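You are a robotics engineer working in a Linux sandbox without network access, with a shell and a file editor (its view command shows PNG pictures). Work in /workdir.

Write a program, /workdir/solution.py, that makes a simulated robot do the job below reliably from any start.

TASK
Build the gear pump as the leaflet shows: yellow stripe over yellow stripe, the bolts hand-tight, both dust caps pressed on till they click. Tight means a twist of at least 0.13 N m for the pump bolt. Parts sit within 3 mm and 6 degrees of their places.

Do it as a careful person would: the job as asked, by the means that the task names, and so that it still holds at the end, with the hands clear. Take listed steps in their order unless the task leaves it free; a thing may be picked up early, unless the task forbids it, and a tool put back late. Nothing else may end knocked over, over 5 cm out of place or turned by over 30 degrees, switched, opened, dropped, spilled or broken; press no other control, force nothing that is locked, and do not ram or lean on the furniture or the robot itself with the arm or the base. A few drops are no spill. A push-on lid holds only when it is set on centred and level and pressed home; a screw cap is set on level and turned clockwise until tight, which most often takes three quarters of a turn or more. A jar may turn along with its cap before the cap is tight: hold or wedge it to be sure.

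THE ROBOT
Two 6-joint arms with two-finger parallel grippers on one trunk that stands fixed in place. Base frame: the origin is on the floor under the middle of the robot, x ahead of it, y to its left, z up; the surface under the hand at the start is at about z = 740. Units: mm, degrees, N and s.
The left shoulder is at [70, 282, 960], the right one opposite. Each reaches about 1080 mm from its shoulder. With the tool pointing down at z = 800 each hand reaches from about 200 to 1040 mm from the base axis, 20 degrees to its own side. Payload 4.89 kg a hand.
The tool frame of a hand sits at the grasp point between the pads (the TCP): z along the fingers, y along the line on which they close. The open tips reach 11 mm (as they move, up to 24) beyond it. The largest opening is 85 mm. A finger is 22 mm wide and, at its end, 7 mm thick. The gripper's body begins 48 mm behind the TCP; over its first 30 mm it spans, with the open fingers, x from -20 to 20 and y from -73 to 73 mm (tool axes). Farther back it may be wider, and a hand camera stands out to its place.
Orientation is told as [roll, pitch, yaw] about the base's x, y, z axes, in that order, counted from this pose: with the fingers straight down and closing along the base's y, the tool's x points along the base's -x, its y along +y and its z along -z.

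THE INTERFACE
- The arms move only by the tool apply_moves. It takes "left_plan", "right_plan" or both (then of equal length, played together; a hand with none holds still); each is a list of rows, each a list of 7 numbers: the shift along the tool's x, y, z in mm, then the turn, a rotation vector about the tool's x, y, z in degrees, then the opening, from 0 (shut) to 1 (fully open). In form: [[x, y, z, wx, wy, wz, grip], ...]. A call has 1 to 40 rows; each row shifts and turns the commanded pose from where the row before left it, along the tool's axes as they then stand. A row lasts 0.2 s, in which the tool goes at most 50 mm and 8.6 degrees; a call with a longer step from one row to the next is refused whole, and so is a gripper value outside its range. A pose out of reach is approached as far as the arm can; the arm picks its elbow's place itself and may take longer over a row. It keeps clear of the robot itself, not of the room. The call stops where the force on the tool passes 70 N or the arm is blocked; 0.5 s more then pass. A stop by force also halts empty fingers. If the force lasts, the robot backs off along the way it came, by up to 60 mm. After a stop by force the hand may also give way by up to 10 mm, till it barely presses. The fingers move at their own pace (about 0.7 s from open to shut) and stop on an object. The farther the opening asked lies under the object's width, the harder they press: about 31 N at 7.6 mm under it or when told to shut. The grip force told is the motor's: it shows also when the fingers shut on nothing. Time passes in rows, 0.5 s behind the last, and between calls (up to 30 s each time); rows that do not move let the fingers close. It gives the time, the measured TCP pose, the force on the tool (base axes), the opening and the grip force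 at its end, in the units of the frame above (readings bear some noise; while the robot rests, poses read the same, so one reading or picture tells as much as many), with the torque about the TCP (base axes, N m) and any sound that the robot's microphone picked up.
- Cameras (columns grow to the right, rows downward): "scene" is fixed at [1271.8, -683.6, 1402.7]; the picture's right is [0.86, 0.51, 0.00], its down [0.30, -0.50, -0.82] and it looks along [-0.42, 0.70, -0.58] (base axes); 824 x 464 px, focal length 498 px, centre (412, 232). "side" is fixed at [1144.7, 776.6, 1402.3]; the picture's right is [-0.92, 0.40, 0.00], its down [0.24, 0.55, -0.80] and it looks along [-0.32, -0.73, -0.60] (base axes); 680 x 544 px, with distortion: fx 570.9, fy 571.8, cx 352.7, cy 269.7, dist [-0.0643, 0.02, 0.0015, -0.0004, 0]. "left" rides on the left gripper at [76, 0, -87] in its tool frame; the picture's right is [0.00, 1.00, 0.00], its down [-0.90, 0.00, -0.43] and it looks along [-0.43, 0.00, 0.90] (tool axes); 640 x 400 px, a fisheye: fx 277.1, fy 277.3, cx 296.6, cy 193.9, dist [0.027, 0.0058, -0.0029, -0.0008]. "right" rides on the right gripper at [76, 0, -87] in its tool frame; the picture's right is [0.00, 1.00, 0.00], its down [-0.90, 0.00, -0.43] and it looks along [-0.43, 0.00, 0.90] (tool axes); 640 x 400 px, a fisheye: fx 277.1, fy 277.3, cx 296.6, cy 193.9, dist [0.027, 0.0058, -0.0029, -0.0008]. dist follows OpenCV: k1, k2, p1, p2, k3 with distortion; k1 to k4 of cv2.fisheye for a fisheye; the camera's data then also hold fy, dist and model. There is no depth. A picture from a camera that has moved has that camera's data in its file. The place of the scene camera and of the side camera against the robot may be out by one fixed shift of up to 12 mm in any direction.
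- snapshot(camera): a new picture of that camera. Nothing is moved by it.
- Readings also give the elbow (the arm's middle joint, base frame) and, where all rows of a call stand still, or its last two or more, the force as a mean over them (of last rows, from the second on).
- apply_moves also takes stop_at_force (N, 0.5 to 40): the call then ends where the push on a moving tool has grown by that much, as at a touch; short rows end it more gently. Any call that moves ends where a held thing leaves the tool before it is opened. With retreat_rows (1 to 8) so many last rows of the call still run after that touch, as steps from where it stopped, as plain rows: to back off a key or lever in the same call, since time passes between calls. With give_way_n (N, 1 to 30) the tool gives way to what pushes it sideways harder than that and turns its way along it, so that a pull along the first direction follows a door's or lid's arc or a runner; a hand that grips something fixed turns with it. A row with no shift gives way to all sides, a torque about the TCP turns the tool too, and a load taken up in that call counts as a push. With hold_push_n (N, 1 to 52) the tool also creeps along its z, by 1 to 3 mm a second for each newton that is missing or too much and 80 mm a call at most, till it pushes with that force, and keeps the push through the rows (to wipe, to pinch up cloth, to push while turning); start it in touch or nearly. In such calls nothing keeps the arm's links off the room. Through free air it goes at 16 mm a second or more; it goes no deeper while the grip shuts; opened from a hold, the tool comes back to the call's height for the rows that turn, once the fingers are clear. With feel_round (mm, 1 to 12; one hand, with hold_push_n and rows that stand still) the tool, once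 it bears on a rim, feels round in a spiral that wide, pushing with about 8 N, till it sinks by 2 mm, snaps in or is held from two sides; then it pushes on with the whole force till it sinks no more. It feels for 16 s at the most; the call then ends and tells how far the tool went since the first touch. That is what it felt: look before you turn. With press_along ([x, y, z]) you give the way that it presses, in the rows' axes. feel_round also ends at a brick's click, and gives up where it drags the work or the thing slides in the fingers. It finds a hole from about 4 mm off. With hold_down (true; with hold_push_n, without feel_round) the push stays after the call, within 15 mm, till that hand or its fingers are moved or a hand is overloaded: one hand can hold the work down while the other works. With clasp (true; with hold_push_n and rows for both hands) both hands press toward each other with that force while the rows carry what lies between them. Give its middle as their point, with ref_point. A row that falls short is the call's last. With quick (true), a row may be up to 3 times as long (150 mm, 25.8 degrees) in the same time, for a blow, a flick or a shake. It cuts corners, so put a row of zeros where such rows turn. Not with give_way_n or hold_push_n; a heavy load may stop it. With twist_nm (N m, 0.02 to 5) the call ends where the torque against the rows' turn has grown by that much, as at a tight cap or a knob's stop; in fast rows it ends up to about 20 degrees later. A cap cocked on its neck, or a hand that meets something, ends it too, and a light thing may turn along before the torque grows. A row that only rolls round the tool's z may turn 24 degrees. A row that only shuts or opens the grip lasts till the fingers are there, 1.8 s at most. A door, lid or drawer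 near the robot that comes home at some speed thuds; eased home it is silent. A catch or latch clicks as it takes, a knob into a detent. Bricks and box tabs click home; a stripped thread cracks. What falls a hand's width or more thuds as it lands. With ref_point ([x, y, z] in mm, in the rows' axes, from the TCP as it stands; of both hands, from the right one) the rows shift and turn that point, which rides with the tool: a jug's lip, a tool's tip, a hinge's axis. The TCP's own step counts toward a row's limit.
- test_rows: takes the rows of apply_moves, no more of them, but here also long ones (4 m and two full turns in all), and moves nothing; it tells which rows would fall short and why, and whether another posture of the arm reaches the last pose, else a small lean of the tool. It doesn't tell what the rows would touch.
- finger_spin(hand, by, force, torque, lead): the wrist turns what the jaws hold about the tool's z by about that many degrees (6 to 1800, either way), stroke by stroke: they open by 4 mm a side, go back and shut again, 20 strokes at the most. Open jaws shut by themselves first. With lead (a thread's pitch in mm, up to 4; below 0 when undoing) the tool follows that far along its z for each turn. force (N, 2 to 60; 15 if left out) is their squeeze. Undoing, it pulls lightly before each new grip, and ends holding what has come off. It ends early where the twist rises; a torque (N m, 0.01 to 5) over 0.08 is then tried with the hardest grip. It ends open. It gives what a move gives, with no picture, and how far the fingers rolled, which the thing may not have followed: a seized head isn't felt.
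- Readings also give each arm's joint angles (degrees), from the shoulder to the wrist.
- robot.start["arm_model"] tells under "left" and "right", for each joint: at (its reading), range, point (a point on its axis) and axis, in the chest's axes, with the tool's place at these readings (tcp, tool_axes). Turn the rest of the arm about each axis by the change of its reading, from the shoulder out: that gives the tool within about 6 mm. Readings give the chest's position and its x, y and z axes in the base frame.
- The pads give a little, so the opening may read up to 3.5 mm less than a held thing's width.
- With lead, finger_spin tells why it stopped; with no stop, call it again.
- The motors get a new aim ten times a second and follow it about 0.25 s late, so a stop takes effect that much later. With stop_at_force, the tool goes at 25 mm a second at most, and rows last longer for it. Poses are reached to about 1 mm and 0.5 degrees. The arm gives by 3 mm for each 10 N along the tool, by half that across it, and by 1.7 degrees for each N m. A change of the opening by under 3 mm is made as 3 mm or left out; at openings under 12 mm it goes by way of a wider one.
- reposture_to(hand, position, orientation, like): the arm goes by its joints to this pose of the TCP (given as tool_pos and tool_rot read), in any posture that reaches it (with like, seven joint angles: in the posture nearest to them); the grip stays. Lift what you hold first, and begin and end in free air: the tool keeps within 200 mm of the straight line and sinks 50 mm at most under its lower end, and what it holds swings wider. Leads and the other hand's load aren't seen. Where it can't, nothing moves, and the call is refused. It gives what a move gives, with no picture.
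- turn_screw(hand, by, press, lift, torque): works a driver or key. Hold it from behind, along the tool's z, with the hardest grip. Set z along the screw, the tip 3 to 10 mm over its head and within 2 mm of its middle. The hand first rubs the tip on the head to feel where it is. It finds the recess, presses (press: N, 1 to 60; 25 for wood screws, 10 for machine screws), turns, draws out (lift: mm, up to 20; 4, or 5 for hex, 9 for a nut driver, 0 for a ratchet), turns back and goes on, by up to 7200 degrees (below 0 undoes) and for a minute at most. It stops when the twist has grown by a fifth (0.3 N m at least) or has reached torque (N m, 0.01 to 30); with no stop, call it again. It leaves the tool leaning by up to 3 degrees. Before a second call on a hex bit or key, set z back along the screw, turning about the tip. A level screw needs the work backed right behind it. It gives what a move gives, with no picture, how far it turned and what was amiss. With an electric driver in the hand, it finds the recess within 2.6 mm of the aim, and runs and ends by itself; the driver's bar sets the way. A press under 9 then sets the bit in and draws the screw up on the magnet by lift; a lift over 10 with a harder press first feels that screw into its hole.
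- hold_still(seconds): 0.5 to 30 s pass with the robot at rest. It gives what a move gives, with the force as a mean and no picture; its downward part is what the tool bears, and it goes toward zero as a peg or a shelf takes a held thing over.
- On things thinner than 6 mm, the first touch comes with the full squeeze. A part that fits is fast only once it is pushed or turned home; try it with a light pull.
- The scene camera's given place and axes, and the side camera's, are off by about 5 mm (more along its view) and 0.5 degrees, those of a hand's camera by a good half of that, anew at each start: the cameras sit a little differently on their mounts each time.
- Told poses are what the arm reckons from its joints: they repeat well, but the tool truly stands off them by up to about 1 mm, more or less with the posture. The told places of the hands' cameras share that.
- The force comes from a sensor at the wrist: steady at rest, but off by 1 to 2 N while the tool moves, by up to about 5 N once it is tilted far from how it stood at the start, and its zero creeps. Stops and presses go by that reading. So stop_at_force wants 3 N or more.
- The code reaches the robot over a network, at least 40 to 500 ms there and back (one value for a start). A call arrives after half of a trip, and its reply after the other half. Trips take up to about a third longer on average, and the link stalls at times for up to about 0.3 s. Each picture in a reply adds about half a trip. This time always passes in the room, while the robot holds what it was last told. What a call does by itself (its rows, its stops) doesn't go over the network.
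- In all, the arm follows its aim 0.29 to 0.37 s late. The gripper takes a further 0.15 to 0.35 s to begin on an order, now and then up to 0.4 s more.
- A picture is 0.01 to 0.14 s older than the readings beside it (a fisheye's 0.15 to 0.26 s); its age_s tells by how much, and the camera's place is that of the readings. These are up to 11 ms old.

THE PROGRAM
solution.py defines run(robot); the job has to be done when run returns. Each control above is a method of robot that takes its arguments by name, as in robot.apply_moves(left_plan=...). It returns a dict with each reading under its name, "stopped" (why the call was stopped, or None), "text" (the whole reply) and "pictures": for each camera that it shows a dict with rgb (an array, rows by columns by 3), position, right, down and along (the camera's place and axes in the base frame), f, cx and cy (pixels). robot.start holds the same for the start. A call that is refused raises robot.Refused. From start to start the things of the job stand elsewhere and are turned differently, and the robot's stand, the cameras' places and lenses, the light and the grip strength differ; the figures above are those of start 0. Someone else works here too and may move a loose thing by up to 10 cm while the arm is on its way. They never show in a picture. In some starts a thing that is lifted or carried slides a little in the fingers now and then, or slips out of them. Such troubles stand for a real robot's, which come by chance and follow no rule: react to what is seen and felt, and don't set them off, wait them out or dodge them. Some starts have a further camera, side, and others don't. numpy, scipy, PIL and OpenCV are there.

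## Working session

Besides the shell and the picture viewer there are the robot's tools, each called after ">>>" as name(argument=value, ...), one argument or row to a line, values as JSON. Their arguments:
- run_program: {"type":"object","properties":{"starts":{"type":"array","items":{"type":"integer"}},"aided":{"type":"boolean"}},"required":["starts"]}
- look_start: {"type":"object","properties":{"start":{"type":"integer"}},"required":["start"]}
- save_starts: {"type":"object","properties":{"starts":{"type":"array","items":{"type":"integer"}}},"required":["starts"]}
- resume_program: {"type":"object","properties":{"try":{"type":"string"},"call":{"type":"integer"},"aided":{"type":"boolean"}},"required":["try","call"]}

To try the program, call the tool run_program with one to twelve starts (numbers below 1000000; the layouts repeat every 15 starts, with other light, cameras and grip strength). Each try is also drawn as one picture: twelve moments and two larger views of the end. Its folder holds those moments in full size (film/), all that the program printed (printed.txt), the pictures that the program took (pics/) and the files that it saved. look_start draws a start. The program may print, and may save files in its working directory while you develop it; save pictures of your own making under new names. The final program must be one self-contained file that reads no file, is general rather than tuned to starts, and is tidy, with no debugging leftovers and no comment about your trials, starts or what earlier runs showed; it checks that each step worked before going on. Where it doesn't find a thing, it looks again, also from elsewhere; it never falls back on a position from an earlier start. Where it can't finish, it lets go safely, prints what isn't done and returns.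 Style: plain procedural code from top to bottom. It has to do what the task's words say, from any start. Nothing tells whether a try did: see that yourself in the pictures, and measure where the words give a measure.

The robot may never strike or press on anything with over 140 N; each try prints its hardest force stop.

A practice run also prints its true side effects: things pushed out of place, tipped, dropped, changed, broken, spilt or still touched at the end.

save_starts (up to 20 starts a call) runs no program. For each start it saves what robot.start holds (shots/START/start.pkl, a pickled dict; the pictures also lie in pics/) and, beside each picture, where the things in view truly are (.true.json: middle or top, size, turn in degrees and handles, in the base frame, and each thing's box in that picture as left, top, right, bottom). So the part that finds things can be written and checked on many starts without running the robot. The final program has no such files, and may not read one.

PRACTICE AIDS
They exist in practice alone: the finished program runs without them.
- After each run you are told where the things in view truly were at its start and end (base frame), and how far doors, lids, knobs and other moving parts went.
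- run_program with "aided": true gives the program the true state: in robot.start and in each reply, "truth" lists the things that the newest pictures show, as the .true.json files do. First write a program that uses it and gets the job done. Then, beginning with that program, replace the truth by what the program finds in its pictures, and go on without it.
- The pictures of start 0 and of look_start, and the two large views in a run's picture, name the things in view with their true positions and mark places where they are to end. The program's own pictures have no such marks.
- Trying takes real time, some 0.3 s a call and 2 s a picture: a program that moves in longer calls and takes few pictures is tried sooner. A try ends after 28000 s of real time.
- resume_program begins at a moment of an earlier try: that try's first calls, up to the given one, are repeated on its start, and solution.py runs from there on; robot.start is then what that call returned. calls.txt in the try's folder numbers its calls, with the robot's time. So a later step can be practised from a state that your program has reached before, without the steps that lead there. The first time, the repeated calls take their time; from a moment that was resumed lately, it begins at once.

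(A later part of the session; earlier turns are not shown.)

>>> run_program(
  starts=[191,192,193,194,195,196,197,198,199,200,201,202],
  aided=true,
)

```text
start 191: the program ran to its end; ended at 2336 s after 838 calls; force stops 0; side effects: none; picture: runs/054_start191/film.png
truly, at the start (base frame, mm): bronze bushing middle [905.0, -125.0, 750.0], turned 75.0 degrees; bronze bushing middle [770.0, -17.0, 750.0], turned -22.0 degrees; bronze bushing middle [1035.0, -103.0, 750.0], turned 11.0 degrees; bronze bushing middle [665.0, -67.0, 750.0], turned 13.0 degrees; dowel pin middle [750.0, -181.0, 799.0], turned 90.0 degrees; dowel pin middle [750.0, -141.0, 799.0], turned 90.0 degrees; drive gear middle [845.0, -155.0, 790.0], turned 92.0 degrees; idler gear middle [750.0, -231.0, 813.0], turned 90.0 degrees; wear plate middle [835.0, -294.0, 753.0], turned 90.0 degrees; gear housing middle [969.0, 223.0, 751.0], turned 80.0 degrees; pump cover middle [1032.0, 42.0, 761.0], turned 93.0 degrees; blue dust cap middle [833.0, 158.0, 749.0], turned -52.0 degrees; red dust cap middle [896.0, 271.0, 749.0], turned -100.0 degrees; pump bolt middle [996.0, 442.0, 747.0], turned 115.0 degrees; pump bolt middle [727.0, 190.0, 747.0], turned 136.0 degrees; pump bolt middle [686.0, 219.0, 747.0], turned 175.0 degrees
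truly, at the end (base frame, mm): bronze bushing middle [860.0, -16.0, 842.0], turned 82.0 degrees; bronze bushing middle [860.0, -15.0, 800.0], turned 14.0 degrees; bronze bushing middle [859.0, 16.0, 842.0], turned 43.0 degrees; bronze bushing middle [860.0, 16.0, 800.0], turned -74.0 degrees; dowel pin middle [860.0, 46.0, 815.0], turned -95.0 degrees; dowel pin middle [860.0, -46.0, 815.0], turned -78.0 degrees; drive gear middle [860.0, -15.0, 804.0], turned 92.0 degrees; idler gear middle [860.0, 16.0, 823.0], turned 69.0 degrees; wear plate middle [860.0, 0.0, 806.0], turned 90.0 degrees; gear housing middle [860.0, -1.0, 821.0], turned 90.0 degrees; pump cover middle [859.0, -1.0, 854.0], turned 90.0 degrees; blue dust cap middle [844.0, -1.0, 870.0], turned -53.0 degrees; red dust cap middle [874.0, -1.0, 870.0], turned 87.0 degrees; pump bolt middle [879.0, -42.0, 834.0], turned 117.0 degrees; pump bolt middle [841.0, -42.0, 834.0], turned 172.0 degrees; pump bolt middle [841.0, 42.0, 834.0], turned 110.0 degrees
Trouble: the bolt has left the fingers
Trouble: the bolt has left the fingers
Trouble: the red cap has left the fingers
The pump is built.

start 192: the program ran to its end; ended at 1940 s after 646 calls; force stops 0; side effects: none; picture: runs/054_start192/film.png
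truly, at the start (base frame, mm): bronze bushing middle [728.0, -366.0, 750.0], turned -90.0 degrees; bronze bushing middle [983.0, -103.0, 750.0], turned -145.0 degrees; bronze bushing middle [991.0, 40.0, 750.0], turned -176.0 degrees; bronze bushing middle [857.0, -157.0, 750.0], turned 113.0 degrees; dowel pin middle [750.0, -181.0, 799.0], turned 90.0 degrees; dowel pin middle [750.0, -141.0, 799.0], turned 90.0 degrees; drive gear middle [748.0, -65.0, 790.0], turned 69.0 degrees; idler gear middle [750.0, -231.0, 813.0], turned 90.0 degrees; wear plate middle [839.0, -285.0, 753.0], turned 84.0 degrees; gear housing middle [908.0, 124.0, 751.0], turned -179.0 degrees; pump cover middle [1002.0, 324.0, 761.0], turned 88.0 degrees; blue dust cap middle [769.0, 48.0, 749.0], turned -141.0 degrees; red dust cap middle [886.0, 198.0, 749.0], turned 91.0 degrees; pump bolt middle [737.0, 317.0, 747.0], turned -147.0 degrees; pump bolt middle [721.0, 19.0, 747.0], turned 156.0 degrees; pump bolt middle [701.0, 182.0, 747.0], turned 154.0 degrees
truly, at the end (base frame, mm): bronze bushing middle [860.0, -15.0, 800.0], turned -115.0 degrees; bronze bushing middle [860.0, -15.0, 842.0], turned -93.0 degrees; bronze bushing middle [860.0, 16.0, 842.0], turned 125.0 degrees; bronze bushing middle [860.0, 16.0, 800.0], turned 106.0 degrees; dowel pin middle [860.0, 46.0, 815.0], turned -89.0 degrees; dowel pin middle [860.0, -46.0, 815.0], turned -89.0 degrees; drive gear middle [860.0, -15.0, 804.0], turned 56.0 degrees; idler gear middle [860.0, 16.0, 823.0], turned 69.0 degrees; wear plate middle [861.0, 0.0, 806.0], turned 90.0 degrees; gear housing middle [860.0, 0.0, 821.0], turned 90.0 degrees; pump cover middle [860.0, 1.0, 854.0], turned 91.0 degrees; blue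 dust cap middle [845.0, 0.0, 870.0], turned -163.0 degrees; red dust cap middle [875.0, 1.0, 870.0], turned -115.0 degrees; pump bolt middle [841.0, 42.0, 834.0], turned 93.0 degrees; pump bolt middle [879.0, -42.0, 834.0], turned -90.0 degrees; pump bolt middle [841.0, -42.0, 834.0], turned -158.0 degrees
The pump is built.

start 193: the program ran to its end; ended at 2231 s after 780 calls; force stops 0; side effects: none; picture: runs/054_start193/film.png
truly, at the start (base frame, mm): bronze bushing middle [774.0, 321.0, 750.0], turned -161.0 degrees; bronze bushing middle [810.0, 244.0, 750.0], turned -59.0 degrees; bronze bushing middle [753.0, 212.0, 750.0], turned 160.0 degrees; bronze bushing middle [706.0, 128.0, 750.0], turned -166.0 degrees; dowel pin middle [950.0, 281.0, 799.0], turned -90.0 degrees; dowel pin middle [950.0, 241.0, 799.0], turned -90.0 degrees; drive gear middle [626.0, 166.0, 790.0], turned 102.0 degrees; idler gear middle [950.0, 331.0, 813.0], turned -90.0 degrees; wear plate middle [864.0, 398.0, 753.0], turned -93.0 degrees; gear housing middle [663.0, 5.0, 751.0], turned 95.0 degrees; pump cover middle [1025.0, -333.0, 761.0], turned -94.0 degrees; blue dust cap middle [735.0, 1.0, 749.0], turned 97.0 degrees; red dust cap middle [759.0, -364.0, 749.0], turned -133.0 degrees; pump bolt middle [822.0, -127.0, 747.0], turned -55.0 degrees; pump bolt middle [829.0, -50.0, 747.0], turned -97.0 degrees; pump bolt middle [864.0, -381.0, 747.0], turned -77.0 degrees
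truly, at the end (base frame, mm): bronze bushing middle [840.0, 85.0, 800.0], turned -113.0 degrees; bronze bushing middle [840.0, 84.0, 842.0], turned -32.0 degrees; bronze bushing middle [840.0, 115.0, 842.0], turned -123.0 degrees; bronze bushing middle [840.0, 115.0, 800.0], turned 171.0 degrees; dowel pin middle [840.0, 54.0, 815.0], turned -118.0 degrees; dowel pin middle [840.0, 146.0, 815.0], turned 1.0 degrees; drive gear middle [840.0, 115.0, 804.0], turned 160.0 degrees; idler gear middle [840.0, 85.0, 823.0], turned -104.0 degrees; wear plate middle [840.0, 100.0, 806.0], turned -90.0 degrees; gear housing middle [840.0, 100.0, 821.0], turned -91.0 degrees; pump cover middle [840.0, 99.0, 854.0], turned -90.0 degrees; blue dust cap middle [855.0, 99.0, 870.0], turned 127.0 degrees; red dust cap middle [825.0, 99.0, 870.0], turned 99.0 degrees; pump bolt middle [859.0, 58.0, 834.0], turned -80.0 degrees; pump bolt middle [859.0, 142.0, 834.0], turned 34.0 degrees; pump bolt middle [821.0, 58.0, 834.0], turned -178.0 degrees
Trouble: the dowel has left the fingers
Trouble: the cover has left the fingers
Trouble: the bolt sits wrongly
The pump is built.

start 194: the program ran to its end; ended at 2312 s after 837 calls; force stops 0; side effects: none; picture: runs/054_start194/film.png
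truly, at the start (base frame, mm): bronze bushing middle [722.0, 186.0, 750.0], turned 81.0 degrees; bronze bushing middle [940.0, -194.0, 750.0], turned 92.0 degrees; bronze bushing middle [1045.0, -240.0, 750.0], turned 49.0 degrees; bronze bushing middle [871.0, -196.0, 750.0], turned 132.0 degrees; dowel pin middle [750.0, -181.0, 799.0], turned 90.0 degrees; dowel pin middle [750.0, -141.0, 799.0], turned 90.0 degrees; drive gear middle [746.0, -33.0, 790.0], turned 177.0 degrees; idler gear middle [750.0, -231.0, 813.0], turned 90.0 degrees; wear plate middle [838.0, -290.0, 753.0], turned 90.0 degrees; gear housing middle [941.0, 151.0, 751.0], turned -51.0 degrees; pump cover middle [995.0, 290.0, 761.0], turned -68.0 degrees; blue dust cap middle [823.0, 239.0, 749.0], turned 74.0 degrees; red dust cap middle [699.0, 129.0, 749.0], turned -31.0 degrees; pump bolt middle [691.0, 355.0, 747.0], turned -48.0 degrees; pump bolt middle [684.0, 54.0, 747.0], turned -135.0 degrees; pump bolt middle [1007.0, 28.0, 747.0], turned 82.0 degrees
truly, at the end (base frame, mm): bronze bushing middle [860.0, -16.0, 842.0], turned -107.0 degrees; bronze bushing middle [860.0, 15.0, 800.0], turned 109.0 degrees; bronze bushing middle [861.0, 15.0, 842.0], turned 103.0 degrees; bronze bushing middle [860.0, -15.0, 800.0], turned 104.0 degrees; dowel pin middle [860.0, 46.0, 815.0], turned -109.0 degrees; dowel pin middle [860.0, -46.0, 815.0], turned -92.0 degrees; drive gear middle [860.0, -15.0, 804.0], turned 161.0 degrees; idler gear middle [860.0, 15.0, 823.0], turned 70.0 degrees; wear plate middle [860.0, 0.0, 806.0], turned 90.0 degrees; gear housing middle [861.0, -1.0, 821.0], turned -90.0 degrees; pump cover middle [861.0, -1.0, 854.0], turned 90.0 degrees; blue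 dust cap middle [846.0, -1.0, 870.0], turned 34.0 degrees; red dust cap middle [876.0, -1.0, 870.0], turned -151.0 degrees; pump bolt middle [841.0, 42.0, 834.0], turned 157.0 degrees; pump bolt middle [841.0, -42.0, 834.0], turned -148.0 degrees; pump bolt middle [879.0, -42.0, 834.0], turned 124.0 degrees
Trouble: the bushing has left the fingers
Trouble: the cover has left the fingers
Trouble: the bolt has left the fingers
Trouble: the bolt has left the fingers
Trouble: the blue cap has left the fingers
The pump is built.

start 195: the program ran to its end; ended at 1662 s after 628 calls; force stops 0; side effects: none; picture: runs/054_start195/film.png
truly, at the start (base frame, mm): bronze bushing middle [739.0, -76.0, 750.0], turned -115.0 degrees; bronze bushing middle [863.0, -404.0, 750.0], turned 4.0 degrees; bronze bushing middle [977.0, -185.0, 750.0], turned 53.0 degrees; bronze bushing middle [686.0, -258.0, 750.0], turned 57.0 degrees; dowel pin middle [750.0, -181.0, 799.0], turned 90.0 degrees; dowel pin middle [750.0, -141.0, 799.0], turned 90.0 degrees; drive gear middle [740.0, 52.0, 790.0], turned 132.0 degrees; idler gear middle [750.0, -231.0, 813.0], turned 90.0 degrees; wear plate middle [841.0, -288.0, 753.0], turned 89.0 degrees; gear housing middle [950.0, 172.0, 751.0], turned 123.0 degrees; pump cover middle [940.0, 342.0, 761.0], turned 95.0 degrees; blue dust cap middle [628.0, 307.0, 749.0], turned -109.0 degrees; red dust cap middle [758.0, -11.0, 749.0], turned -148.0 degrees; pump bolt middle [680.0, 207.0, 747.0], turned -177.0 degrees; pump bolt middle [852.0, 314.0, 747.0], turned -1.0 degrees; pump bolt middle [971.0, 54.0, 747.0], turned -9.0 degrees
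truly, at the end (base frame, mm): bronze bushing middle [860.0, -16.0, 800.0], turned -128.0 degrees; bronze bushing middle [860.0, 15.0, 800.0], turned -9.0 degrees; bronze bushing middle [860.0, 15.0, 842.0], turned 82.0 degrees; bronze bushing middle [860.0, -16.0, 842.0], turned 138.0 degrees; dowel pin middle [860.0, 46.0, 815.0], turned -97.0 degrees; dowel pin middle [860.0, -46.0, 815.0], turned -90.0 degrees; drive gear middle [860.0, -16.0, 804.0], turned 119.0 degrees; idler gear middle [860.0, 15.0, 823.0], turned 74.0 degrees; wear plate middle [860.0, 0.0, 806.0], turned 90.0 degrees; gear housing middle [860.0, 0.0, 821.0], turned 90.0 degrees; pump cover middle [859.0, 0.0, 854.0], turned 90.0 degrees; blue dust cap middle [844.0, 0.0, 870.0], turned 49.0 degrees; red dust cap middle [874.0, 0.0, 870.0], turned -126.0 degrees; pump bolt middle [879.0, -42.0, 834.0], turned -98.0 degrees; pump bolt middle [879.0, 42.0, 834.0], turned 58.0 degrees; pump bolt middle [841.0, -42.0, 834.0], turned -148.0 degrees
The pump is built.

start 196: the program ran to its end; ended at 2587 s after 809 calls; force stops 0; side effects: none; picture: runs/054_start196/film.png
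truly, at the start (base frame, mm): bronze bushing middle [714.0, -25.0, 750.0], turned -63.0 degrees; bronze bushing middle [675.0, -264.0, 750.0], turned -144.0 degrees; bronze bushing middle [971.0, -20.0, 750.0], turned 151.0 degrees; bronze bushing middle [669.0, -82.0, 750.0], turned -86.0 degrees; dowel pin middle [750.0, -181.0, 799.0], turned 90.0 degrees; dowel pin middle [750.0, -141.0, 799.0], turned 90.0 degrees; drive gear middle [911.0, -225.0, 790.0], turned -85.0 degrees; idler gear middle [750.0, -231.0, 813.0], turned 90.0 degrees; wear plate middle [838.0, -290.0, 753.0], turned 90.0 degrees; gear housing middle [1087.0, 161.0, 751.0], turned -118.0 degrees; pump cover middle [963.0, 398.0, 761.0], turned 0.0 degrees; blue dust cap middle [702.0, 229.0, 749.0], turned 68.0 degrees; red dust cap middle [678.0, 186.0, 749.0], turned -62.0 degrees; pump bolt middle [794.0, -45.0, 747.0], turned -177.0 degrees; pump bolt middle [995.0, 43.0, 747.0], turned 132.0 degrees; pump bolt middle [647.0, 271.0, 747.0], turned 156.0 degrees
truly, at the end (base frame, mm): bronze bushing middle [860.0, -15.0, 800.0], turned -55.0 degrees; bronze bushing middle [860.0, -15.0, 842.0], turned 127.0 degrees; bronze bushing middle [860.0, 15.0, 800.0], turned 180.0 degrees; bronze bushing middle [860.0, 16.0, 842.0], turned -166.0 degrees; dowel pin middle [860.0, 46.0, 815.0], turned -97.0 degrees; dowel pin middle [860.0, -46.0, 815.0], turned -95.0 degrees; drive gear middle [860.0, -15.0, 804.0], turned -80.0 degrees; idler gear middle [860.0, 16.0, 823.0], turned 64.0 degrees; wear plate middle [860.0, 0.0, 806.0], turned 90.0 degrees; gear housing middle [860.0, 0.0, 821.0], turned 90.0 degrees; pump cover middle [860.0, 1.0, 854.0], turned 90.0 degrees; blue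 dust cap middle [845.0, 1.0, 870.0], turned 84.0 degrees; red dust cap middle [875.0, 1.0, 870.0], turned 21.0 degrees; pump bolt middle [879.0, -42.0, 834.0], turned 64.0 degrees; pump bolt middle [879.0, 42.0, 834.0], turned 83.0 degrees; pump bolt middle [841.0, -42.0, 834.0], turned -140.0 degrees
Trouble: the cover has left the fingers
The pump is built.

start 197: the program ran to its end; ended at 1733 s after 655 calls; force stops 1, the hardest at 70 N; side effects: none; picture: runs/054_start197/film.png
truly, at the start (base frame, mm): bronze bushing middle [662.0, -75.0, 750.0], turned 160.0 degrees; bronze bushing middle [952.0, -58.0, 750.0], turned -50.0 degrees; bronze bushing middle [653.0, 231.0, 750.0], turned -148.0 degrees; bronze bushing middle [848.0, 49.0, 750.0], turned -133.0 degrees; dowel pin middle [950.0, 81.0, 799.0], turned -90.0 degrees; dowel pin middle [950.0, 41.0, 799.0], turned -90.0 degrees; drive gear middle [710.0, 338.0, 790.0], turned 172.0 degrees; idler gear middle [950.0, 131.0, 813.0], turned -90.0 degrees; wear plate middle [863.0, 196.0, 753.0], turned -89.0 degrees; gear housing middle [684.0, -244.0, 751.0], turned 122.0 degrees; pump cover middle [1009.0, -453.0, 761.0], turned 117.0 degrees; blue dust cap middle [859.0, -333.0, 749.0], turned -137.0 degrees; red dust cap middle [797.0, -326.0, 749.0], turned 92.0 degrees; pump bolt middle [871.0, -1.0, 747.0], turned 91.0 degrees; pump bolt middle [821.0, -260.0, 747.0], turned -94.0 degrees; pump bolt middle [791.0, -418.0, 747.0], turned 174.0 degrees
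truly, at the end (base frame, mm): bronze bushing middle [840.0, -116.0, 800.0], turned -76.0 degrees; bronze bushing middle [841.0, -116.0, 842.0], turned -13.0 degrees; bronze bushing middle [840.0, -85.0, 800.0], turned -101.0 degrees; bronze bushing middle [841.0, -85.0, 842.0], turned -80.0 degrees; dowel pin middle [840.0, -146.0, 815.0], turned -59.0 degrees; dowel pin middle [840.0, -54.0, 815.0], turned -58.0 degrees; drive gear middle [841.0, -85.0, 804.0], turned -163.0 degrees; idler gear middle [840.0, -116.0, 823.0], turned -111.0 degrees; wear plate middle [840.0, -100.0, 806.0], turned -90.0 degrees; gear housing middle [840.0, -100.0, 821.0], turned 90.0 degrees; pump cover middle [841.0, -101.0, 854.0], turned -90.0 degrees; blue dust cap middle [856.0, -101.0, 870.0], turned -145.0 degrees; red dust cap middle [826.0, -101.0, 870.0], turned 7.0 degrees; pump bolt middle [859.0, -142.0, 834.0], turned -171.0 degrees; pump bolt middle [821.0, -142.0, 834.0], turned -152.0 degrees; pump bolt middle [821.0, -58.0, 834.0], turned 116.0 degrees
The pump is built.

start 198: the program ran to its end; ended at 2251 s after 806 calls; force stops 0; side effects: none; picture: runs/054_start198/film.png
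truly, at the start (base frame, mm): bronze bushing middle [852.0, -271.0, 750.0], turned 69.0 degrees; bronze bushing middle [1103.0, -200.0, 750.0], turned 123.0 degrees; bronze bushing middle [804.0, -29.0, 750.0], turned -103.0 degrees; bronze bushing middle [676.0, -105.0, 750.0], turned 165.0 degrees; dowel pin middle [750.0, -81.0, 799.0], turned 90.0 degrees; dowel pin middle [750.0, -41.0, 799.0], turned 90.0 degrees; drive gear middle [896.0, -51.0, 790.0], turned 72.0 degrees; idler gear middle [750.0, -131.0, 813.0], turned 90.0 degrees; wear plate middle [838.0, -186.0, 753.0], turned 96.0 degrees; gear housing middle [1035.0, 166.0, 751.0], turned 63.0 degrees; pump cover middle [970.0, 506.0, 761.0], turned -46.0 degrees; blue dust cap middle [836.0, 273.0, 749.0], turned 51.0 degrees; red dust cap middle [720.0, 290.0, 749.0], turned 103.0 degrees; pump bolt middle [750.0, 123.0, 747.0], turned -165.0 degrees; pump bolt middle [769.0, 208.0, 747.0], turned 71.0 degrees; pump bolt middle [724.0, 30.0, 747.0], turned -93.0 degrees
truly, at the end (base frame, mm): bronze bushing middle [860.0, 84.0, 842.0], turned 44.0 degrees; bronze bushing middle [860.0, 84.0, 800.0], turned -13.0 degrees; bronze bushing middle [860.0, 115.0, 842.0], turned 153.0 degrees; bronze bushing middle [860.0, 115.0, 800.0], turned 62.0 degrees; dowel pin middle [860.0, 146.0, 815.0], turned 86.0 degrees; dowel pin middle [860.0, 54.0, 815.0], turned 85.0 degrees; drive gear middle [860.0, 84.0, 804.0], turned 61.0 degrees; idler gear middle [860.0, 115.0, 823.0], turned 97.0 degrees; wear plate middle [860.0, 100.0, 806.0], turned 90.0 degrees; gear housing middle [860.0, 99.0, 821.0], turned 90.0 degrees; pump cover middle [860.0, 100.0, 854.0], turned 91.0 degrees; blue dust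 cap middle [845.0, 100.0, 870.0], turned 51.0 degrees; red dust cap middle [875.0, 100.0, 870.0], turned 66.0 degrees; pump bolt middle [841.0, 58.0, 834.0], turned -147.0 degrees; pump bolt middle [879.0, 58.0, 834.0], turned -89.0 degrees; pump bolt middle [879.0, 142.0, 834.0], turned 58.0 degrees
The pump is built.

start 199: the program ran to its end; ended at 1917 s after 637 calls; force stops 0; side effects: none; picture: runs/054_start199/film.png
truly, at the start (base frame, mm): bronze bushing middle [907.0, 105.0, 750.0], turned -91.0 degrees; bronze bushing middle [1033.0, 229.0, 750.0], turned 85.0 degrees; bronze bushing middle [940.0, 360.0, 750.0], turned 32.0 degrees; bronze bushing middle [780.0, 269.0, 750.0], turned -116.0 degrees; dowel pin middle [950.0, 181.0, 799.0], turned -90.0 degrees; dowel pin middle [950.0, 141.0, 799.0], turned -90.0 degrees; drive gear middle [818.0, 156.0, 790.0], turned 70.0 degrees; idler gear middle [950.0, 231.0, 813.0], turned -90.0 degrees; wear plate middle [865.0, 295.0, 753.0], turned -85.0 degrees; gear housing middle [739.0, -197.0, 751.0], turned -31.0 degrees; pump cover middle [1062.0, -323.0, 761.0], turned -90.0 degrees; blue dust cap middle [775.0, -290.0, 749.0], turned -84.0 degrees; red dust cap middle [751.0, -46.0, 749.0], turned 179.0 degrees; pump bolt middle [838.0, -154.0, 747.0], turned 24.0 degrees; pump bolt middle [988.0, 32.0, 747.0], turned 12.0 degrees; pump bolt middle [792.0, -388.0, 747.0], turned -98.0 degrees
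truly, at the end (base frame, mm): bronze bushing middle [840.0, 16.0, 842.0], turned 149.0 degrees; bronze bushing middle [840.0, -15.0, 842.0], turned -13.0 degrees; bronze bushing middle [840.0, -15.0, 800.0], turned 23.0 degrees; bronze bushing middle [840.0, 15.0, 800.0], turned -71.0 degrees; dowel pin middle [840.0, -46.0, 815.0], turned -105.0 degrees; dowel pin middle [840.0, 46.0, 815.0], turned -106.0 degrees; drive gear middle [840.0, 15.0, 804.0], turned 93.0 degrees; idler gear middle [840.0, -15.0, 823.0], turned -112.0 degrees; wear plate middle [840.0, 0.0, 806.0], turned -90.0 degrees; gear housing middle [840.0, 1.0, 821.0], turned -90.0 degrees; pump cover middle [840.0, 0.0, 854.0], turned -89.0 degrees; blue dust cap middle [855.0, 0.0, 870.0], turned -92.0 degrees; red dust cap middle [825.0, 0.0, 870.0], turned -172.0 degrees; pump bolt middle [821.0, 42.0, 834.0], turned 119.0 degrees; pump bolt middle [859.0, 42.0, 834.0], turned 65.0 degrees; pump bolt middle [859.0, -42.0, 834.0], turned -82.0 degrees
The pump is built.

start 200: the program ran to its end; ended at 1700 s after 651 calls; force stops 0; side effects: none; picture: runs/054_start200/film.png
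truly, at the start (base frame, mm): bronze bushing middle [707.0, 183.0, 750.0], turned -150.0 degrees; bronze bushing middle [719.0, 229.0, 750.0], turned 76.0 degrees; bronze bushing middle [1045.0, 178.0, 750.0], turned 108.0 degrees; bronze bushing middle [888.0, 295.0, 750.0], turned 32.0 degrees; dowel pin middle [950.0, 281.0, 799.0], turned -90.0 degrees; dowel pin middle [950.0, 241.0, 799.0], turned -90.0 degrees; drive gear middle [762.0, 292.0, 790.0], turned -165.0 degrees; idler gear middle [950.0, 331.0, 813.0], turned -90.0 degrees; wear plate middle [862.0, 390.0, 753.0], turned -90.0 degrees; gear housing middle [827.0, -92.0, 751.0], turned 36.0 degrees; pump cover middle [1119.0, -302.0, 761.0], turned -157.0 degrees; blue dust cap middle [664.0, -92.0, 749.0], turned -21.0 degrees; red dust cap middle [848.0, -196.0, 749.0], turned -21.0 degrees; pump bolt middle [841.0, 196.0, 752.0], turned 142.0 degrees; pump bolt middle [924.0, 165.0, 747.0], turned 49.0 degrees; pump bolt middle [706.0, -5.0, 748.0], turned 59.0 degrees
truly, at the end (base frame, mm): bronze bushing middle [840.0, 115.0, 800.0], turned -135.0 degrees; bronze bushing middle [840.0, 85.0, 800.0], turned -120.0 degrees; bronze bushing middle [840.0, 85.0, 842.0], turned 12.0 degrees; bronze bushing middle [840.0, 115.0, 842.0], turned -60.0 degrees; dowel pin middle [840.0, 54.0, 815.0], turned -104.0 degrees; dowel pin middle [840.0, 146.0, 815.0], turned -104.0 degrees; drive gear middle [840.0, 115.0, 804.0], turned -143.0 degrees; idler gear middle [840.0, 85.0, 823.0], turned -124.0 degrees; wear plate middle [840.0, 101.0, 806.0], turned -90.0 degrees; gear housing middle [840.0, 100.0, 821.0], turned -90.0 degrees; pump cover middle [840.0, 100.0, 854.0], turned -89.0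 degrees; blue dust cap middle [855.0, 101.0, 870.0], turned 14.0 degrees; red dust cap middle [825.0, 100.0, 870.0], turned -149.0 degrees; pump bolt middle [821.0, 58.0, 834.0], turned -149.0 degrees; pump bolt middle [859.0, 142.0, 834.0], turned 27.0 degrees; pump bolt middle [859.0, 58.0, 834.0], turned -59.0 degrees
The pump is built.

start 201: the program ran to its end; ended at 2040 s after 747 calls; force stops 0; side effects: none; picture: runs/054_start201/film.png
truly, at the start (base frame, mm): bronze bushing middle [611.0, -270.0, 750.0], turned 121.0 degrees; bronze bushing middle [935.0, -238.0, 750.0], turned -169.0 degrees; bronze bushing middle [686.0, -256.0, 750.0], turned -173.0 degrees; bronze bushing middle [742.0, -68.0, 750.0], turned -171.0 degrees; dowel pin middle [750.0, -181.0, 799.0], turned 90.0 degrees; dowel pin middle [750.0, -141.0, 799.0], turned 90.0 degrees; drive gear middle [698.0, -149.0, 790.0], turned 71.0 degrees; idler gear middle [750.0, -231.0, 813.0], turned 90.0 degrees; wear plate middle [838.0, -290.0, 753.0], turned 90.0 degrees; gear housing middle [1053.0, -93.0, 751.0], turned -27.0 degrees; pump cover middle [865.0, 383.0, 761.0], turned 80.0 degrees; blue dust cap middle [732.0, -24.0, 749.0], turned 123.0 degrees; red dust cap middle [716.0, 240.0, 749.0], turned -109.0 degrees; pump bolt middle [940.0, 97.0, 747.0], turned -156.0 degrees; pump bolt middle [686.0, 50.0, 747.0], turned 169.0 degrees; pump bolt middle [1025.0, 252.0, 747.0], turned 53.0 degrees
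truly, at the end (base frame, mm): bronze bushing middle [860.0, -15.0, 800.0], turned 66.0 degrees; bronze bushing middle [860.0, -16.0, 842.0], turned -159.0 degrees; bronze bushing middle [860.0, 16.0, 800.0], turned -72.0 degrees; bronze bushing middle [860.0, 15.0, 842.0], turned -57.0 degrees; dowel pin middle [860.0, -46.0, 815.0], turned 42.0 degrees; dowel pin middle [860.0, 46.0, 815.0], turned -12.0 degrees; drive gear middle [860.0, -15.0, 804.0], turned 16.0 degrees; idler gear middle [860.0, 15.0, 823.0], turned 71.0 degrees; wear plate middle [860.0, 1.0, 806.0], turned 90.0 degrees; gear housing middle [860.0, 0.0, 821.0], turned 90.0 degrees; pump cover middle [860.0, -1.0, 854.0], turned 90.0 degrees; blue dust cap middle [845.0, -1.0, 870.0], turned 152.0 degrees; red dust cap middle [875.0, -1.0, 870.0], turned 26.0 degrees; pump bolt middle [841.0, -42.0, 834.0], turned -150.0 degrees; pump bolt middle [879.0, -42.0, 834.0], turned -82.0 degrees; pump bolt middle [841.0, 42.0, 834.0], turned 124.0 degrees
Trouble: the bushing has left the fingers
The pump is built.

start 202: the program ran to its end; ended at 1958 s after 664 calls; force stops 0; side effects: none; picture: runs/054_start202/film.png
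truly, at the start (base frame, mm): bronze bushing middle [658.0, -216.0, 750.0], turned -32.0 degrees; bronze bushing middle [752.0, -165.0, 750.0], turned -18.0 degrees; bronze bushing middle [691.0, -162.0, 750.0], turned 4.0 degrees; bronze bushing middle [863.0, -234.0, 750.0], turned 175.0 degrees; dowel pin middle [750.0, -281.0, 799.0], turned 90.0 degrees; dowel pin middle [750.0, -241.0, 799.0], turned 90.0 degrees; drive gear middle [917.0, -184.0, 790.0], turned 29.0 degrees; idler gear middle [750.0, -331.0, 813.0], turned 90.0 degrees; wear plate middle [838.0, -389.0, 753.0], turned 86.0 degrees; gear housing middle [981.0, 1.0, 751.0], turned 139.0 degrees; pump cover middle [903.0, 193.0, 761.0], turned -59.0 degrees; blue dust cap middle [925.0, 100.0, 749.0], turned -111.0 degrees; red dust cap middle [688.0, 150.0, 749.0], turned -18.0 degrees; pump bolt middle [938.0, -268.0, 747.0], turned -5.0 degrees; pump bolt middle [782.0, -60.0, 747.0], turned 124.0 degrees; pump bolt middle [689.0, -66.0, 747.0], turned 57.0 degrees
truly, at the end (base frame, mm): bronze bushing middle [860.0, -85.0, 842.0], turned -125.0 degrees; bronze bushing middle [860.0, -85.0, 800.0], turned -165.0 degrees; bronze bushing middle [860.0, -115.0, 800.0], turned -45.0 degrees; bronze bushing middle [860.0, -116.0, 842.0], turned 175.0 degrees; dowel pin middle [860.0, -54.0, 815.0], turned -90.0 degrees; dowel pin middle [860.0, -146.0, 815.0], turned 90.0 degrees; drive gear middle [860.0, -115.0, 804.0], turned 53.0 degrees; idler gear middle [860.0, -85.0, 823.0], turned 75.0 degrees; wear plate middle [860.0, -100.0, 806.0], turned 90.0 degrees; gear housing middle [860.0, -100.0, 821.0], turned 90.0 degrees; pump cover middle [860.0, -101.0, 854.0], turned 90.0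 degrees; blue dust cap middle [845.0, -101.0, 870.0], turned -6.0 degrees; red dust cap middle [875.0, -101.0, 870.0], turned -19.0 degrees; pump bolt middle [879.0, -58.0, 834.0], turned 89.0 degrees; pump bolt middle [841.0, -142.0, 834.0], turned -152.0 degrees; pump bolt middle [879.0, -142.0, 834.0], turned -92.0 degrees
The pump is built.
```

```bash
cd /workdir && grep -h "!!" runs/054_*/log.txt | grep -v "twist at the wrist\|changed by as much\|heard: snap\|sank and bears" | cut -c1-230; echo; grep -n -B8 -A6 "70 N\|passed\|over 70" runs/054_start197/log.txt | grep -v guess | cut -c1-260; echo; grep -n -B22 -A28 "sits wrongly" runs/054_start193/log.txt | grep -v "guess" | cut -c1-200
```

```text
 589   1695    !! apply_moves stopped: stopped in row 5 (right hand): the held thing left the tool; the commanded pose is now the measured one heard: None [706.3, 182.9, 786.0]
 621   1765    !! apply_moves stopped: stopped in row 32 (right hand): the held thing left the tool; the commanded pose is now the measured one heard: None [696.2, -306.0, 844.0]
 660   1853    !! apply_moves stopped: stopped in row 5 (right hand): the held thing left the tool; the commanded pose is now the measured one heard: None [823.5, -55.1, 885.1]
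 701   2043    !! apply_moves stopped: stopped in row 5 (left hand): the held thing left the tool; the commanded pose is now the measured one heard: None [895.8, 278.1, 791.5]
 509   1396    !! apply_moves stopped: stopped in row 6 (left hand): the held thing left the tool; the commanded pose is now the measured one heard: None [884.5, 64.2, 888.6]
 181    359    !! apply_moves stopped: stopped in row 6 (left hand): the held thing left the tool; the commanded pose is now the measured one heard: None [889.2, 235.8, 831.2]
 408    814    !! apply_moves stopped: stopped in row 5 (right hand): the held thing left the tool; the commanded pose is now the measured one heard: None [953.1, -314.0, 819.4]
 349    814    !! apply_moves stopped: stopped in row 1 (left hand): the held thing left the tool; the commanded pose is now the measured one heard: None [716.9, 184.8, 799.8]
 447   1029    !! apply_moves stopped: stopped in row 16 (left hand): the held thing left the tool; the commanded pose is now the measured one heard: None [908.6, 352.4, 815.9]
 606   1584    !! apply_moves stopped: stopped in row 36 (left hand): the held thing left the tool; the commanded pose is now the measured one heard: thud [886.2, 70.8, 940.1]
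 638   1662    !! apply_moves stopped: stopped in row 33 (left hand): the held thing left the tool; the commanded pose is now the measured one heard: None [735.6, 430.8, 782.9]
 791   2213    !! apply_moves stopped: stopped in row 12 (left hand): the held thing left the tool; the commanded pose is now the measured one heard: None [847.9, 139.2, 798.4]
 485   1156    !! apply_moves stopped: stopped in row 5 (left hand): the held thing left the tool; the commanded pose is now the measured one heard: None [882.0, 62.4, 884.9]
 494   1282    !! apply_moves stopped: stopped in row 20 (left hand): the held thing left the tool; the commanded pose is now the measured one heard: None [882.3, 128.9, 871.3]
 616   1694    !! apply_moves stopped: stopped in row 4 (left hand): the held thing left the tool; the commanded pose is now the measured one heard: None [826.0, 58.0, 884.5]
 242    485    !! apply_moves stopped: stopped in row 10 (right hand): the force on the tool passed its limit at 70 N (the readings are from after the stop); the commanded pose is now the measured one heard: None 
 574   1466    !! apply_moves stopped: stopped in row 10 (left hand): the held thing left the tool; the commanded pose is now the measured one heard: None [861.5, -34.3, 890.7]
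 460   1000    !! apply_moves stopped: stopped in row 8 (right hand): the held thing left the tool; the commanded pose is now the measured one heard: None [859.1, 37.4, 888.9]
 167    361    !! apply_moves stopped: stopped in row 5 (right hand): the held thing left the tool; the commanded pose is now the measured one heard: None [742.0, -65.9, 792.2]
 605   1532    !! apply_moves stopped: stopped in row 7 (left hand): the held thing left the tool; the commanded pose is now the measured one heard: None [884.0, 65.8, 889.4]
 418    965    !! apply_moves stopped: stopped in row 5 (right hand): the held thing left the tool; the commanded pose is now the measured one heard: None [877.8, -163.1, 886.6]

116- 224    442    close in 22 upright [863.06 195.18 753.  ] moved 0.5 0.0 true [863. 196. 753.]
117- 226    447    gripped 58.0 [1.4 1.5 3.2]
118- 228    448    fit gripped [-0.1  -0.68 -0.07] share 0.83
119- 228    448    slip [ 0.01 -0.13 -0.01] [ 0.11 -0.    0.13]
120- 232    458    in hand [ 0.3   0.02  0.05 -0.12 -0.1 ] 0.80 wide [ 0.47  0.63  0.6  -1.7  -0.21] 0.88 width 58.0
121- 232    458    true in hand: world [ 0.75  0.63 -0.14] tool [-0.59 -0.75 -0.25] tilt 0 
122- 236    470    felt left -0.2 force [-0.9 -0.7  1.5] moment [ 0.05  0.23 -0.14] off [0.04 0.46] stopped in row 6 (left hand): the force on the tool changed by as much as was asked; the commanded pose now lies on the row's line, as far along as the tool got
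123: 242    485    !! apply_moves stopped: stopped in row 10 (right hand): the force on the tool passed its limit at 70 N (the readings are from after the stop); the commanded pose is now the measured one heard: None 
124- 242    488    touch right over 0.1
125- 243    490 STEP 5 idler gear cpu 80
126- 243    490   plan idler gear [950.11 131.46 813.  ] upright fit left tilt 36 cost 1.2  [ 839.32 -116.02  791.7 ]
128- 248    502    close in 55.0 upright [949.54 130.77 813.  ] moved 0.9 0.0 true [950. 131. 813.]
--
230- 405    826    fit gripped [-0.24  0.78 -0.19] share 0.84
231- 405    826    slip [-0.11  0.04 -0.34] [-0.1 -0.   0. ]
232- 409    836    in hand [-0.01 -0.    0.   -0.01  0.12] 0.86 wide [ 0.02 -0.34  0.37  0.39  0.1 ] 0.88 width 9.2
233- 409    836    true in hand: world [-0.23 -0.14 -0.29] tool [ 0.3  -0.23  0.1 ] tilt 0 
234- 412    844    felt left 0.2 force [ 0.4 -0.4  0.4] moment [-0.32  0.1  -0.35] off [ 0.99 -0.85] None
235- 414    848    ease down [ 0.32 -0.92  0.12] [ 1.   3.  -1.2] None
236- 418    858    touch right over -0.6
237- 420    861    spin tilt 0.0 [ 16.29  54.81  45.96 100.77  90.     1.4 ]
238: 424    904    spin [-1.44  0.32 -2.75] 29.2 [-0.03, -0.06, 0.01] {'stopped': None, 't': 904.1, 'stops so far': '1, the hardest at 70 N', 'fingers rolled': 600.0, 'strokes': 5}
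239: 428    950    spin [-0.04 -0.28 -1.95] 25.9 [-0.03, -0.04, 0.01] {'stopped': None, 't': 949.6, 'stops so far': '1, the hardest at 70 N', 'fingers rolled': 600.0, 'strokes': 5}
240- 432    954    !! finger_spin stopped: the twist at the wrist rose to the torque asked for heard: None 
241: 432    981    spin [-0.54 -0.28 -0.55] 25.9 [-0.04, -0.1, 0.01] {'stopped': 'the twist at the wrist rose to the torque asked for', 't': 980.7, 'stops so far': '1, the hardest at 70 N', 'fingers rolled': 251.0, 'strokes': 4}
242- 436    990    touch right over -6.7
243- 441    998    cover [ 0.67  0.87 -0.07] [-0.04 -0.03  0.05] share 0.91
244- 441    998    cover stripe 0.53 0.08
245- 442    999 STEP 12 bolt cpu 105
246- 442    999   plan bolt [620.   149.87 747.78] lying fit right tilt 15 cost 3.0  [ 860.26 -142.57  802.17]
--
256- 452   1017    fit gripped [ 0.21 -0.71  0.06] share 0.77
257- 452   1017    slip [ 0.33 -0.32 -0.24] [ 0.   -0.1  -0.01]
258- 456   1028    in hand [-0.03 -0.01  0.01  0.   -0.15] 0.87 wide [-0.55 -0.82  1.86 -2.11 -0.1 ] 0.86 width 9.2
259- 456   1028    true in hand: world [ 0.39  0.27 -0.26] tool [ 0.17 -0.42  0.3 ] tilt 0 
260- 459   1036    felt left 0.3 force [-0.4  1.8  0.2] moment [ 0.01 -0.09 -0.18] off [-0.46 -0.78] None
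261- 461   1042    ease down [ 0.32 -0.9  -0.28] [-0.7 -2.8  0.3] None
262- 465   1053    touch right over -0.5
263- 467   1056    spin tilt 0.0 [ 10.02  55.54  44.58 100.11  90.    -4.9 ]
264: 471   1100    spin [-1.36  0.67 -2.85] 29.2 [-0.07, -0.11, 0.0] {'stopped': None, 't': 1100.1, 'stops so far': '1, the hardest at 70 N', 'fingers rolled': 600.0, 'strokes': 5}
265: 475   1145    spin [-1.46  0.97 -1.85] 25.9 [0.04, -0.11, 0.0] {'stopped': None, 't': 1144.6, 'stops so far': '1, the hardest at 70 N', 'fingers rolled': 600.0, 'strokes': 5}
266- 479   1150    !! finger_spin stopped: the twist at the wrist rose to the torque asked for heard: None 
267: 479   1176    spin [-1.26  0.67 -0.45] 25.9 [-0.02, -0.08, 0.01] {'stopped': 'the twist at the wrist rose to the torque asked for', 't': 1176.4, 'stops so far': '1, the hardest at 70 N', 'fingers rolled': 235.0, 'strokes': 4}
268- 483   1186    touch right over -6.6
269- 488   1194    cover [ 0.62  0.74 -0.11] [-0.01  0.03  0.02] share 0.88
270- 488   1194    cover stripe 0.50 0.08
271- 489   1195 STEP 13 bolt cpu 110
272- 489   1195   plan bolt [ 820.91 -259.86  747.78] lying fit right tilt 15 cost 2.7  [ 822.11 -142.46  802.17]
--
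282- 499   1211    fit gripped [-0.25 -0.04 -0.07] share 0.84
283- 499   1211    slip [-0.61  0.34  0.03] [-0.03 -0.1   0.12]
284- 503   1219    in hand [0.1  0.   0.01 0.01 0.13] 0.85 wide [ 0.29 -0.25  0.89 -1.74  0.15] 0.91 width 9.2
285- 503   1219    true in hand: world [-0.12  0.06 -0.31] tool [0.32 0.11 0.04] tilt 1 
286- 506   1226    felt left -0.0 force [ 0.5 -0.2 -0.1] moment [ 0.07 -0.04  0.18] off [-0.99 -0.49] None
287- 508   1233    ease down [-1.3  -0.67 -0.38] [-0.1 -0.4 -1.3] None
288- 512   1242    touch right over -0.5
289- 514   1245    spin tilt 0.0 [ 10.5   49.33  56.26 105.59  90.    -4.39]
290: 518   1289    spin [-0.71 -0.04 -2.25] 29.2 [-0.01, -0.11, 0.01] {'stopped': None, 't': 1289.1, 'stops so far': '1, the hardest at 70 N', 'fingers rolled': 600.0, 'strokes': 5}
291: 522   1334    spin [-0.91  0.26 -2.45] 29.2 [0.02, -0.09, 0.01] {'stopped': None, 't': 1334.3, 'stops so far': '1, the hardest at 70 N', 'fingers rolled': 600.0, 'strokes': 5}
292- 526   1339    !! finger_spin stopped: the twist at the wrist rose to the torque asked for heard: None 
293: 526   1365    spin [-1.41  0.96  0.15] 29.2 [-0.08, -0.06, 0.02] {'stopped': 'the twist at the wrist rose to the torque asked for', 't': 1365.3, 'stops so far': '1, the hardest at 70 N', 'fingers rolled': 260.0, 'strokes': 4}
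294- 530   1374    touch right over -6.8
295- 535   1383    cover [ 0.43  0.78 -0.11] [-0.01  0.04 -0.17] share 0.83
296- 535   1383    cover stripe 0.49 0.08
297- 536   1384 STEP 14 bolt cpu 114
298- 536   1384   plan bolt [ 942.65 -157.13  747.78] lying fetch right tilt 20 cost 8.6 lying [601.    17.09 744.6 ]
--
323- 569   1457    in hand [-0.06 -0.01 -0.   -0.01  0.17] 0.87 wide [-0.22 -0.03 -0.05  0.39  0.18] 0.89 width 9.2
324- 569   1457    true in hand: world [-38.67   1.44 -77.94] tool [ 54.79 -38.51  55.57] tilt 0 
325- 572   1465    felt left 1.1 force [-0.7  0.4  1. ] moment [ 0.01  0.2  -0.18] off [-0.1   0.31] None
326- 574   1466    !! apply_moves stopped: stopped in row 10 (left hand): the held thing left the tool; the commanded pose is now the measured one heard: None [861.5, -34.3, 890.7]
327- 574   1470    ease down [-0.84  2.31  1.69] [2.5 1.  2. ] stopped in row 10 (left hand): the held thing left the tool; the commanded pose is now the measured one
328- 575   1471    ease down [0.06 3.71 1.19] [0.  7.8 3. ] None
329- 581   1489    touch right over -0.6
330- 583   1492    spin tilt 0.0 [15.54 62.46 31.17 93.63 90.    0.84]
331: 587   1536    spin [-1.86  0.8  -1.35] 29.2 [0.03, -0.11, 0.0] {'stopped': None, 't': 1535.5, 'stops so far': '1, the hardest at 70 N', 'fingers rolled': 600.0, 'strokes': 5}
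332: 591   1580    spin [-1.66  0.3  -1.85] 29.2 [0.03, -0.14, 0.0] {'stopped': None, 't': 1580.3, 'stops so far': '1, the hardest at 70 N', 'fingers rolled': 600.0, 'strokes': 5}
333- 595   1585    !! finger_spin stopped: the twist at the wrist rose to the torque asked for heard: None 
334: 595   1611    spin [-2.06  1.   -0.55] 30.0 [0.05, 0.06, 0.01] {'stopped': 'the twist at the wrist rose to the torque asked for', 't': 1611.3, 'stops so far': '1, the hardest at 70 N', 'fingers rolled': 250.0, 'strokes': 4}
335- 599   1621    touch right over -6.6
336- 604   1630    cover [ 0.38  0.64 -0.09] [-0.04  0.01 -0.08] share 0.92
337- 604   1630    cover stripe 0.50 0.07
338- 605   1631 STEP 15 red cap cpu 125
339- 605   1631   plan red cap [ 796.36 -326.17  749.  ] upright fit right tilt 36 cost 2.3  [ 826.09 -100.2   862.17]
--
345- 611   1643    close in 22 upright [ 796.9  -325.78  749.  ] moved 0.7 0.0 true [ 797. -326.  749.]
346- 613   1646    gripped 17.6 [ 0.5 -1.1  2.5]
347- 615   1647    fit gripped [0.09 0.45 0.07] share 0.77
348- 615   1647    slip [ 0.24 -0.05  0.88] [-0.4 -0.3  0. ]
349- 620   1662    in hand [ 0.   -0.04 -0.03 -0.01 -0.09] 0.87 wide [-0.53 -0.2  -0.31 -0.09 -0.14] 0.90 width 17.6
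350- 620   1662    true in hand: world [-0.73  0.41 -0.52] tool [-0.97  0.12 -0.07] tilt 0 
351- 623   1666    felt left 10.1 force [ 0.7 -0.3  0.6] moment [-0.26  0.2  -0.23] off [ 0.58 -0.55] stopped in row 9 (right hand): the force on the tool changed by as much as was asked; the commanded pose now lies on the row's line, as far along as the tool 
352- 624   1666    !! apply_moves stopped: stopped in row 2 (right hand): it sank and bears again, or is held from two sides; the commanded pose is now the measured one heard: None 
353: 624   1669    feel_round [ 0.38 -0.55  2.63] {'stopped': 'stopped in row 2 (right hand): it sank and bears again, or is held from two sides; the commanded pose is now the measured one', 't': 1669.2, 'the right tool went since the first touch': [-0.1, -0.1
354- 628   1679    touch right over -0.4
355- 629   1679    !! apply_moves stopped: stopped in row 13 (right hand): the force on the tool changed by as much as was asked; the commanded pose now lies on the row's line, as far along as the tool got heard: snap 
356- 629   1682    pressed 25 -1.5682185526462717 [-1.6 -0.8  4.9] snap
357- 630   1684 STEP 16 blue cap cpu 131
358- 630   1684   plan blue cap [ 858.89 -332.55  749.  ] upright fit right tilt 10 cost 2.9  [ 856.09 -100.31  862.17]
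--
364- 636   1695    close in 22 upright [ 859.04 -332.2   749.  ] moved 0.4 0.0 true [ 859. -333.  749.]
365- 638   1699    gripped 22.3 [ 0.1 -0.3  0.8]
366- 640   1700    fit gripped [-0.36  0.8   0.06] share 0.83
367- 640   1700    slip [-0.54  0.4  -0.3 ] [-0.07 -0.1  -0.39]
368- 644   1708    in hand [0.15 0.02 0.01 0.04 0.11] 0.79 wide [ 0.76  0.45  0.11 -2.98  0.11] 0.85 width 22.3
369- 644   1708    true in hand: world [-1.15 -0.28 -0.01] tool [ 1.13 -0.28 -0.19] tilt 0 
370- 647   1712    felt left 10.0 force [1.4 0.3 0.4] moment [-0.06  0.05  0.01] off [ 0.08 -0.2 ] stopped in row 9 (right hand): the force on the tool changed by as much as was asked; the commanded pose now lies on the row's line, as far along as the tool got
371- 648   1712    !! apply_moves stopped: stopped in row 2 (right hand): it sank and bears again, or is held from two sides; the commanded pose is now the measured one heard: None 
372: 648   1716    feel_round [ 0.48 -0.    2.57] {'stopped': 'stopped in row 2 (right hand): it sank and bears again, or is held from two sides; the commanded pose is now the measured one', 't': 1715.5, 'the right tool went since the first touch': [0.4, 0.1, 
373- 652   1724    touch right over -0.2
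374- 653   1724    !! apply_moves stopped: stopped in row 13 (right hand): the force on the tool changed by as much as was asked; the commanded pose now lies on the row's line, as far along as the tool got heard: snap 
375- 653   1727    pressed 25 -1.5681891659440907 [ 0.5 -0.1  4.2] snap
376- 655   1733 END 0 left; pics 114 cpu 135

304- 483    974    close in 22 lying [620.68 261.72 747.78] moved 0.9 0.0 true [829. -50. 747.] tilt 85
305- 485    978    gripped 9.2 [ 0.6 -0.4  1.4]
306- 487    979    fit gripped [-0.14  0.19 -0.13] share 0.81
307- 487    979    slip [-0.61 -0.07  0.33] [0.14 0.1  0.06]
308- 491    987    in hand [ 0.03 -0.01  0.01 -0.08  0.09] 0.73 wide [ 0.19 -0.52  0.5  -0.19  0.06] 0.73 width 9.2
309- 491    987    true in hand: world [   7.49 -192.78 -164.84] tool [  12.07 -148.24  205.6 ] tilt 85 
310- 494    994    felt left 0.4 force [-0.2 -0.6  0.6] moment [0.12 0.15 0.04] off [ 0.38 -0.52] None
311- 496    998    ease down [-0.14 -0.43  0.15] [0.9 0.4 1. ] None
312- 500   1007    touch left over -6.6
313- 502   1010    spin tilt 0.0 [ 10.51  49.24  56.47 105.71  90.    -4.34]
314- 506   1054    spin [ 0.48  0.69 -0.03] 28.0 [-0.03, 0.08, 0.01] {'stopped': None, 't': 1054.1, 'fingers rolled': 600.0, 'strokes': 5}
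315- 510   1099    spin [-0.92  0.09  0.07] 26.0 [0.01, 0.1, -0.01] {'stopped': None, 't': 1098.6, 'fingers rolled': 600.0, 'strokes': 5}
316- 514   1143    spin [0.98 0.29 0.27] 26.0 [0.01, 0.13, -0.01] {'stopped': None, 't': 1143.0, 'fingers rolled': 600.0, 'strokes': 5}
317- 518   1188    spin [ 0.58 -0.31  0.67] 26.0 [0.03, 0.12, -0.01] {'stopped': None, 't': 1188.5, 'fingers rolled': 600.0, 'strokes': 5}
318- 522   1234    spin [ 0.28  0.39 -0.23] 26.0 [-0.08, 0.09, 0.02] {'stopped': None, 't': 1233.8, 'fingers rolled': 600.0, 'strokes': 5}
319- 526   1278    spin [-0.22  0.29  0.07] 26.0 [-0.04, 0.1, -0.01] {'stopped': None, 't': 1278.3, 'fingers rolled': 600.0, 'strokes': 5}
320- 530   1288    touch left over -6.3
321- 535   1297    cover [-0.32 -0.04 -0.11] [-0.04  0.03 -0.5 ] share 0.85
322- 535   1297    cover stripe 0.50 0.08
323: 535   1297   TROUBLE the bolt sits wrongly @ finish_part>finish_part>unseat
324- 536   1299   plan bolt [821.42 142.41 833.5 ] upright fit left tilt 10 cost 1.4  [821.44 142.41 801.84]
326- 539   1307    close in 55.0 upright [821.53 142.98 833.5 ] moved 0.6 0.0 true [829. -50. 747.] tilt 85
328- 542   1311    close in 22 upright [821.39 142.94 833.5 ] moved 0.5 0.0 true [829. -50. 747.] tilt 85
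329- 544   1314    gripped 19.2 [ 0.7 -0.2  0.1]
330- 546   1315    fit gripped [-0.41  0.23  0.07] share 0.65
331- 546   1315    slip [-0.17 -0.7   0.1 ] [-0.06 -0.2   0.25]
332- 550   1323    in hand [-0.12 -0.01 -0.01 -0.12  0.05] 0.66 wide [-0.76  1.12 -0.39 -0.86  0.09] 0.65 width 17.2
333- 550   1323    true in hand: world [   7.58 -192.06 -164.4 ] tool [-139.8   -88.83  191.14] tilt 85 
334- 554   1335    felt left -1.9 force [ 0.  -1.1  0.9] moment [0.05 0.11 0.  ] off [0.04 0.61] stopped in row 2 (left hand): the force on the tool changed by as much as was asked; the commanded pose
335- 558   1344    touch left over -0.4
336- 560   1347    spin tilt 0.0 [ 10.51  49.25  56.46 105.71  90.    -4.86]
337- 564   1391    spin [-0.14 -0.91 -1.43] 30.4 [0.05, 0.01, -0.01] {'stopped': None, 't': 1390.6, 'fingers rolled': 600.0, 'strokes': 5}
338- 568   1435    spin [-0.34 -0.91 -1.53] 29.3 [-0.04, 0.2, 0.0] {'stopped': None, 't': 1434.8, 'fingers rolled': 600.0, 'strokes': 5}
339- 572   1439    !! finger_spin stopped: the twist at the wrist rose to the torque asked for heard: None 
340- 572   1474    spin [-0.34 -0.31 -0.23] 26.7 [-0.03, 0.14, 0.0] {'stopped': 'the twist at the wrist rose to the torque asked for', 't': 1474.1, 'fingers rolled': 226.0, 'strokes': 5}
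341- 576   1484    touch left over -6.5
342- 581   1493    cover [ 0.85 -0.09 -0.13] [-0.02  0.02  0.06] share 0.86
343- 581   1493    cover stripe 0.52 0.08
344- 582   1494 STEP 12 bolt cpu 150
345- 582   1494   plan bolt [ 822.36 -125.81  747.78] lying fit right tilt 15 cost 3.3  [858.99  57.72 802.35]
349- 586   1505    close in 55.0 lying [ 821.85 -126.6   747.78] moved 1.0 0.5 true [ 822. -127.  747.] tilt 85
```

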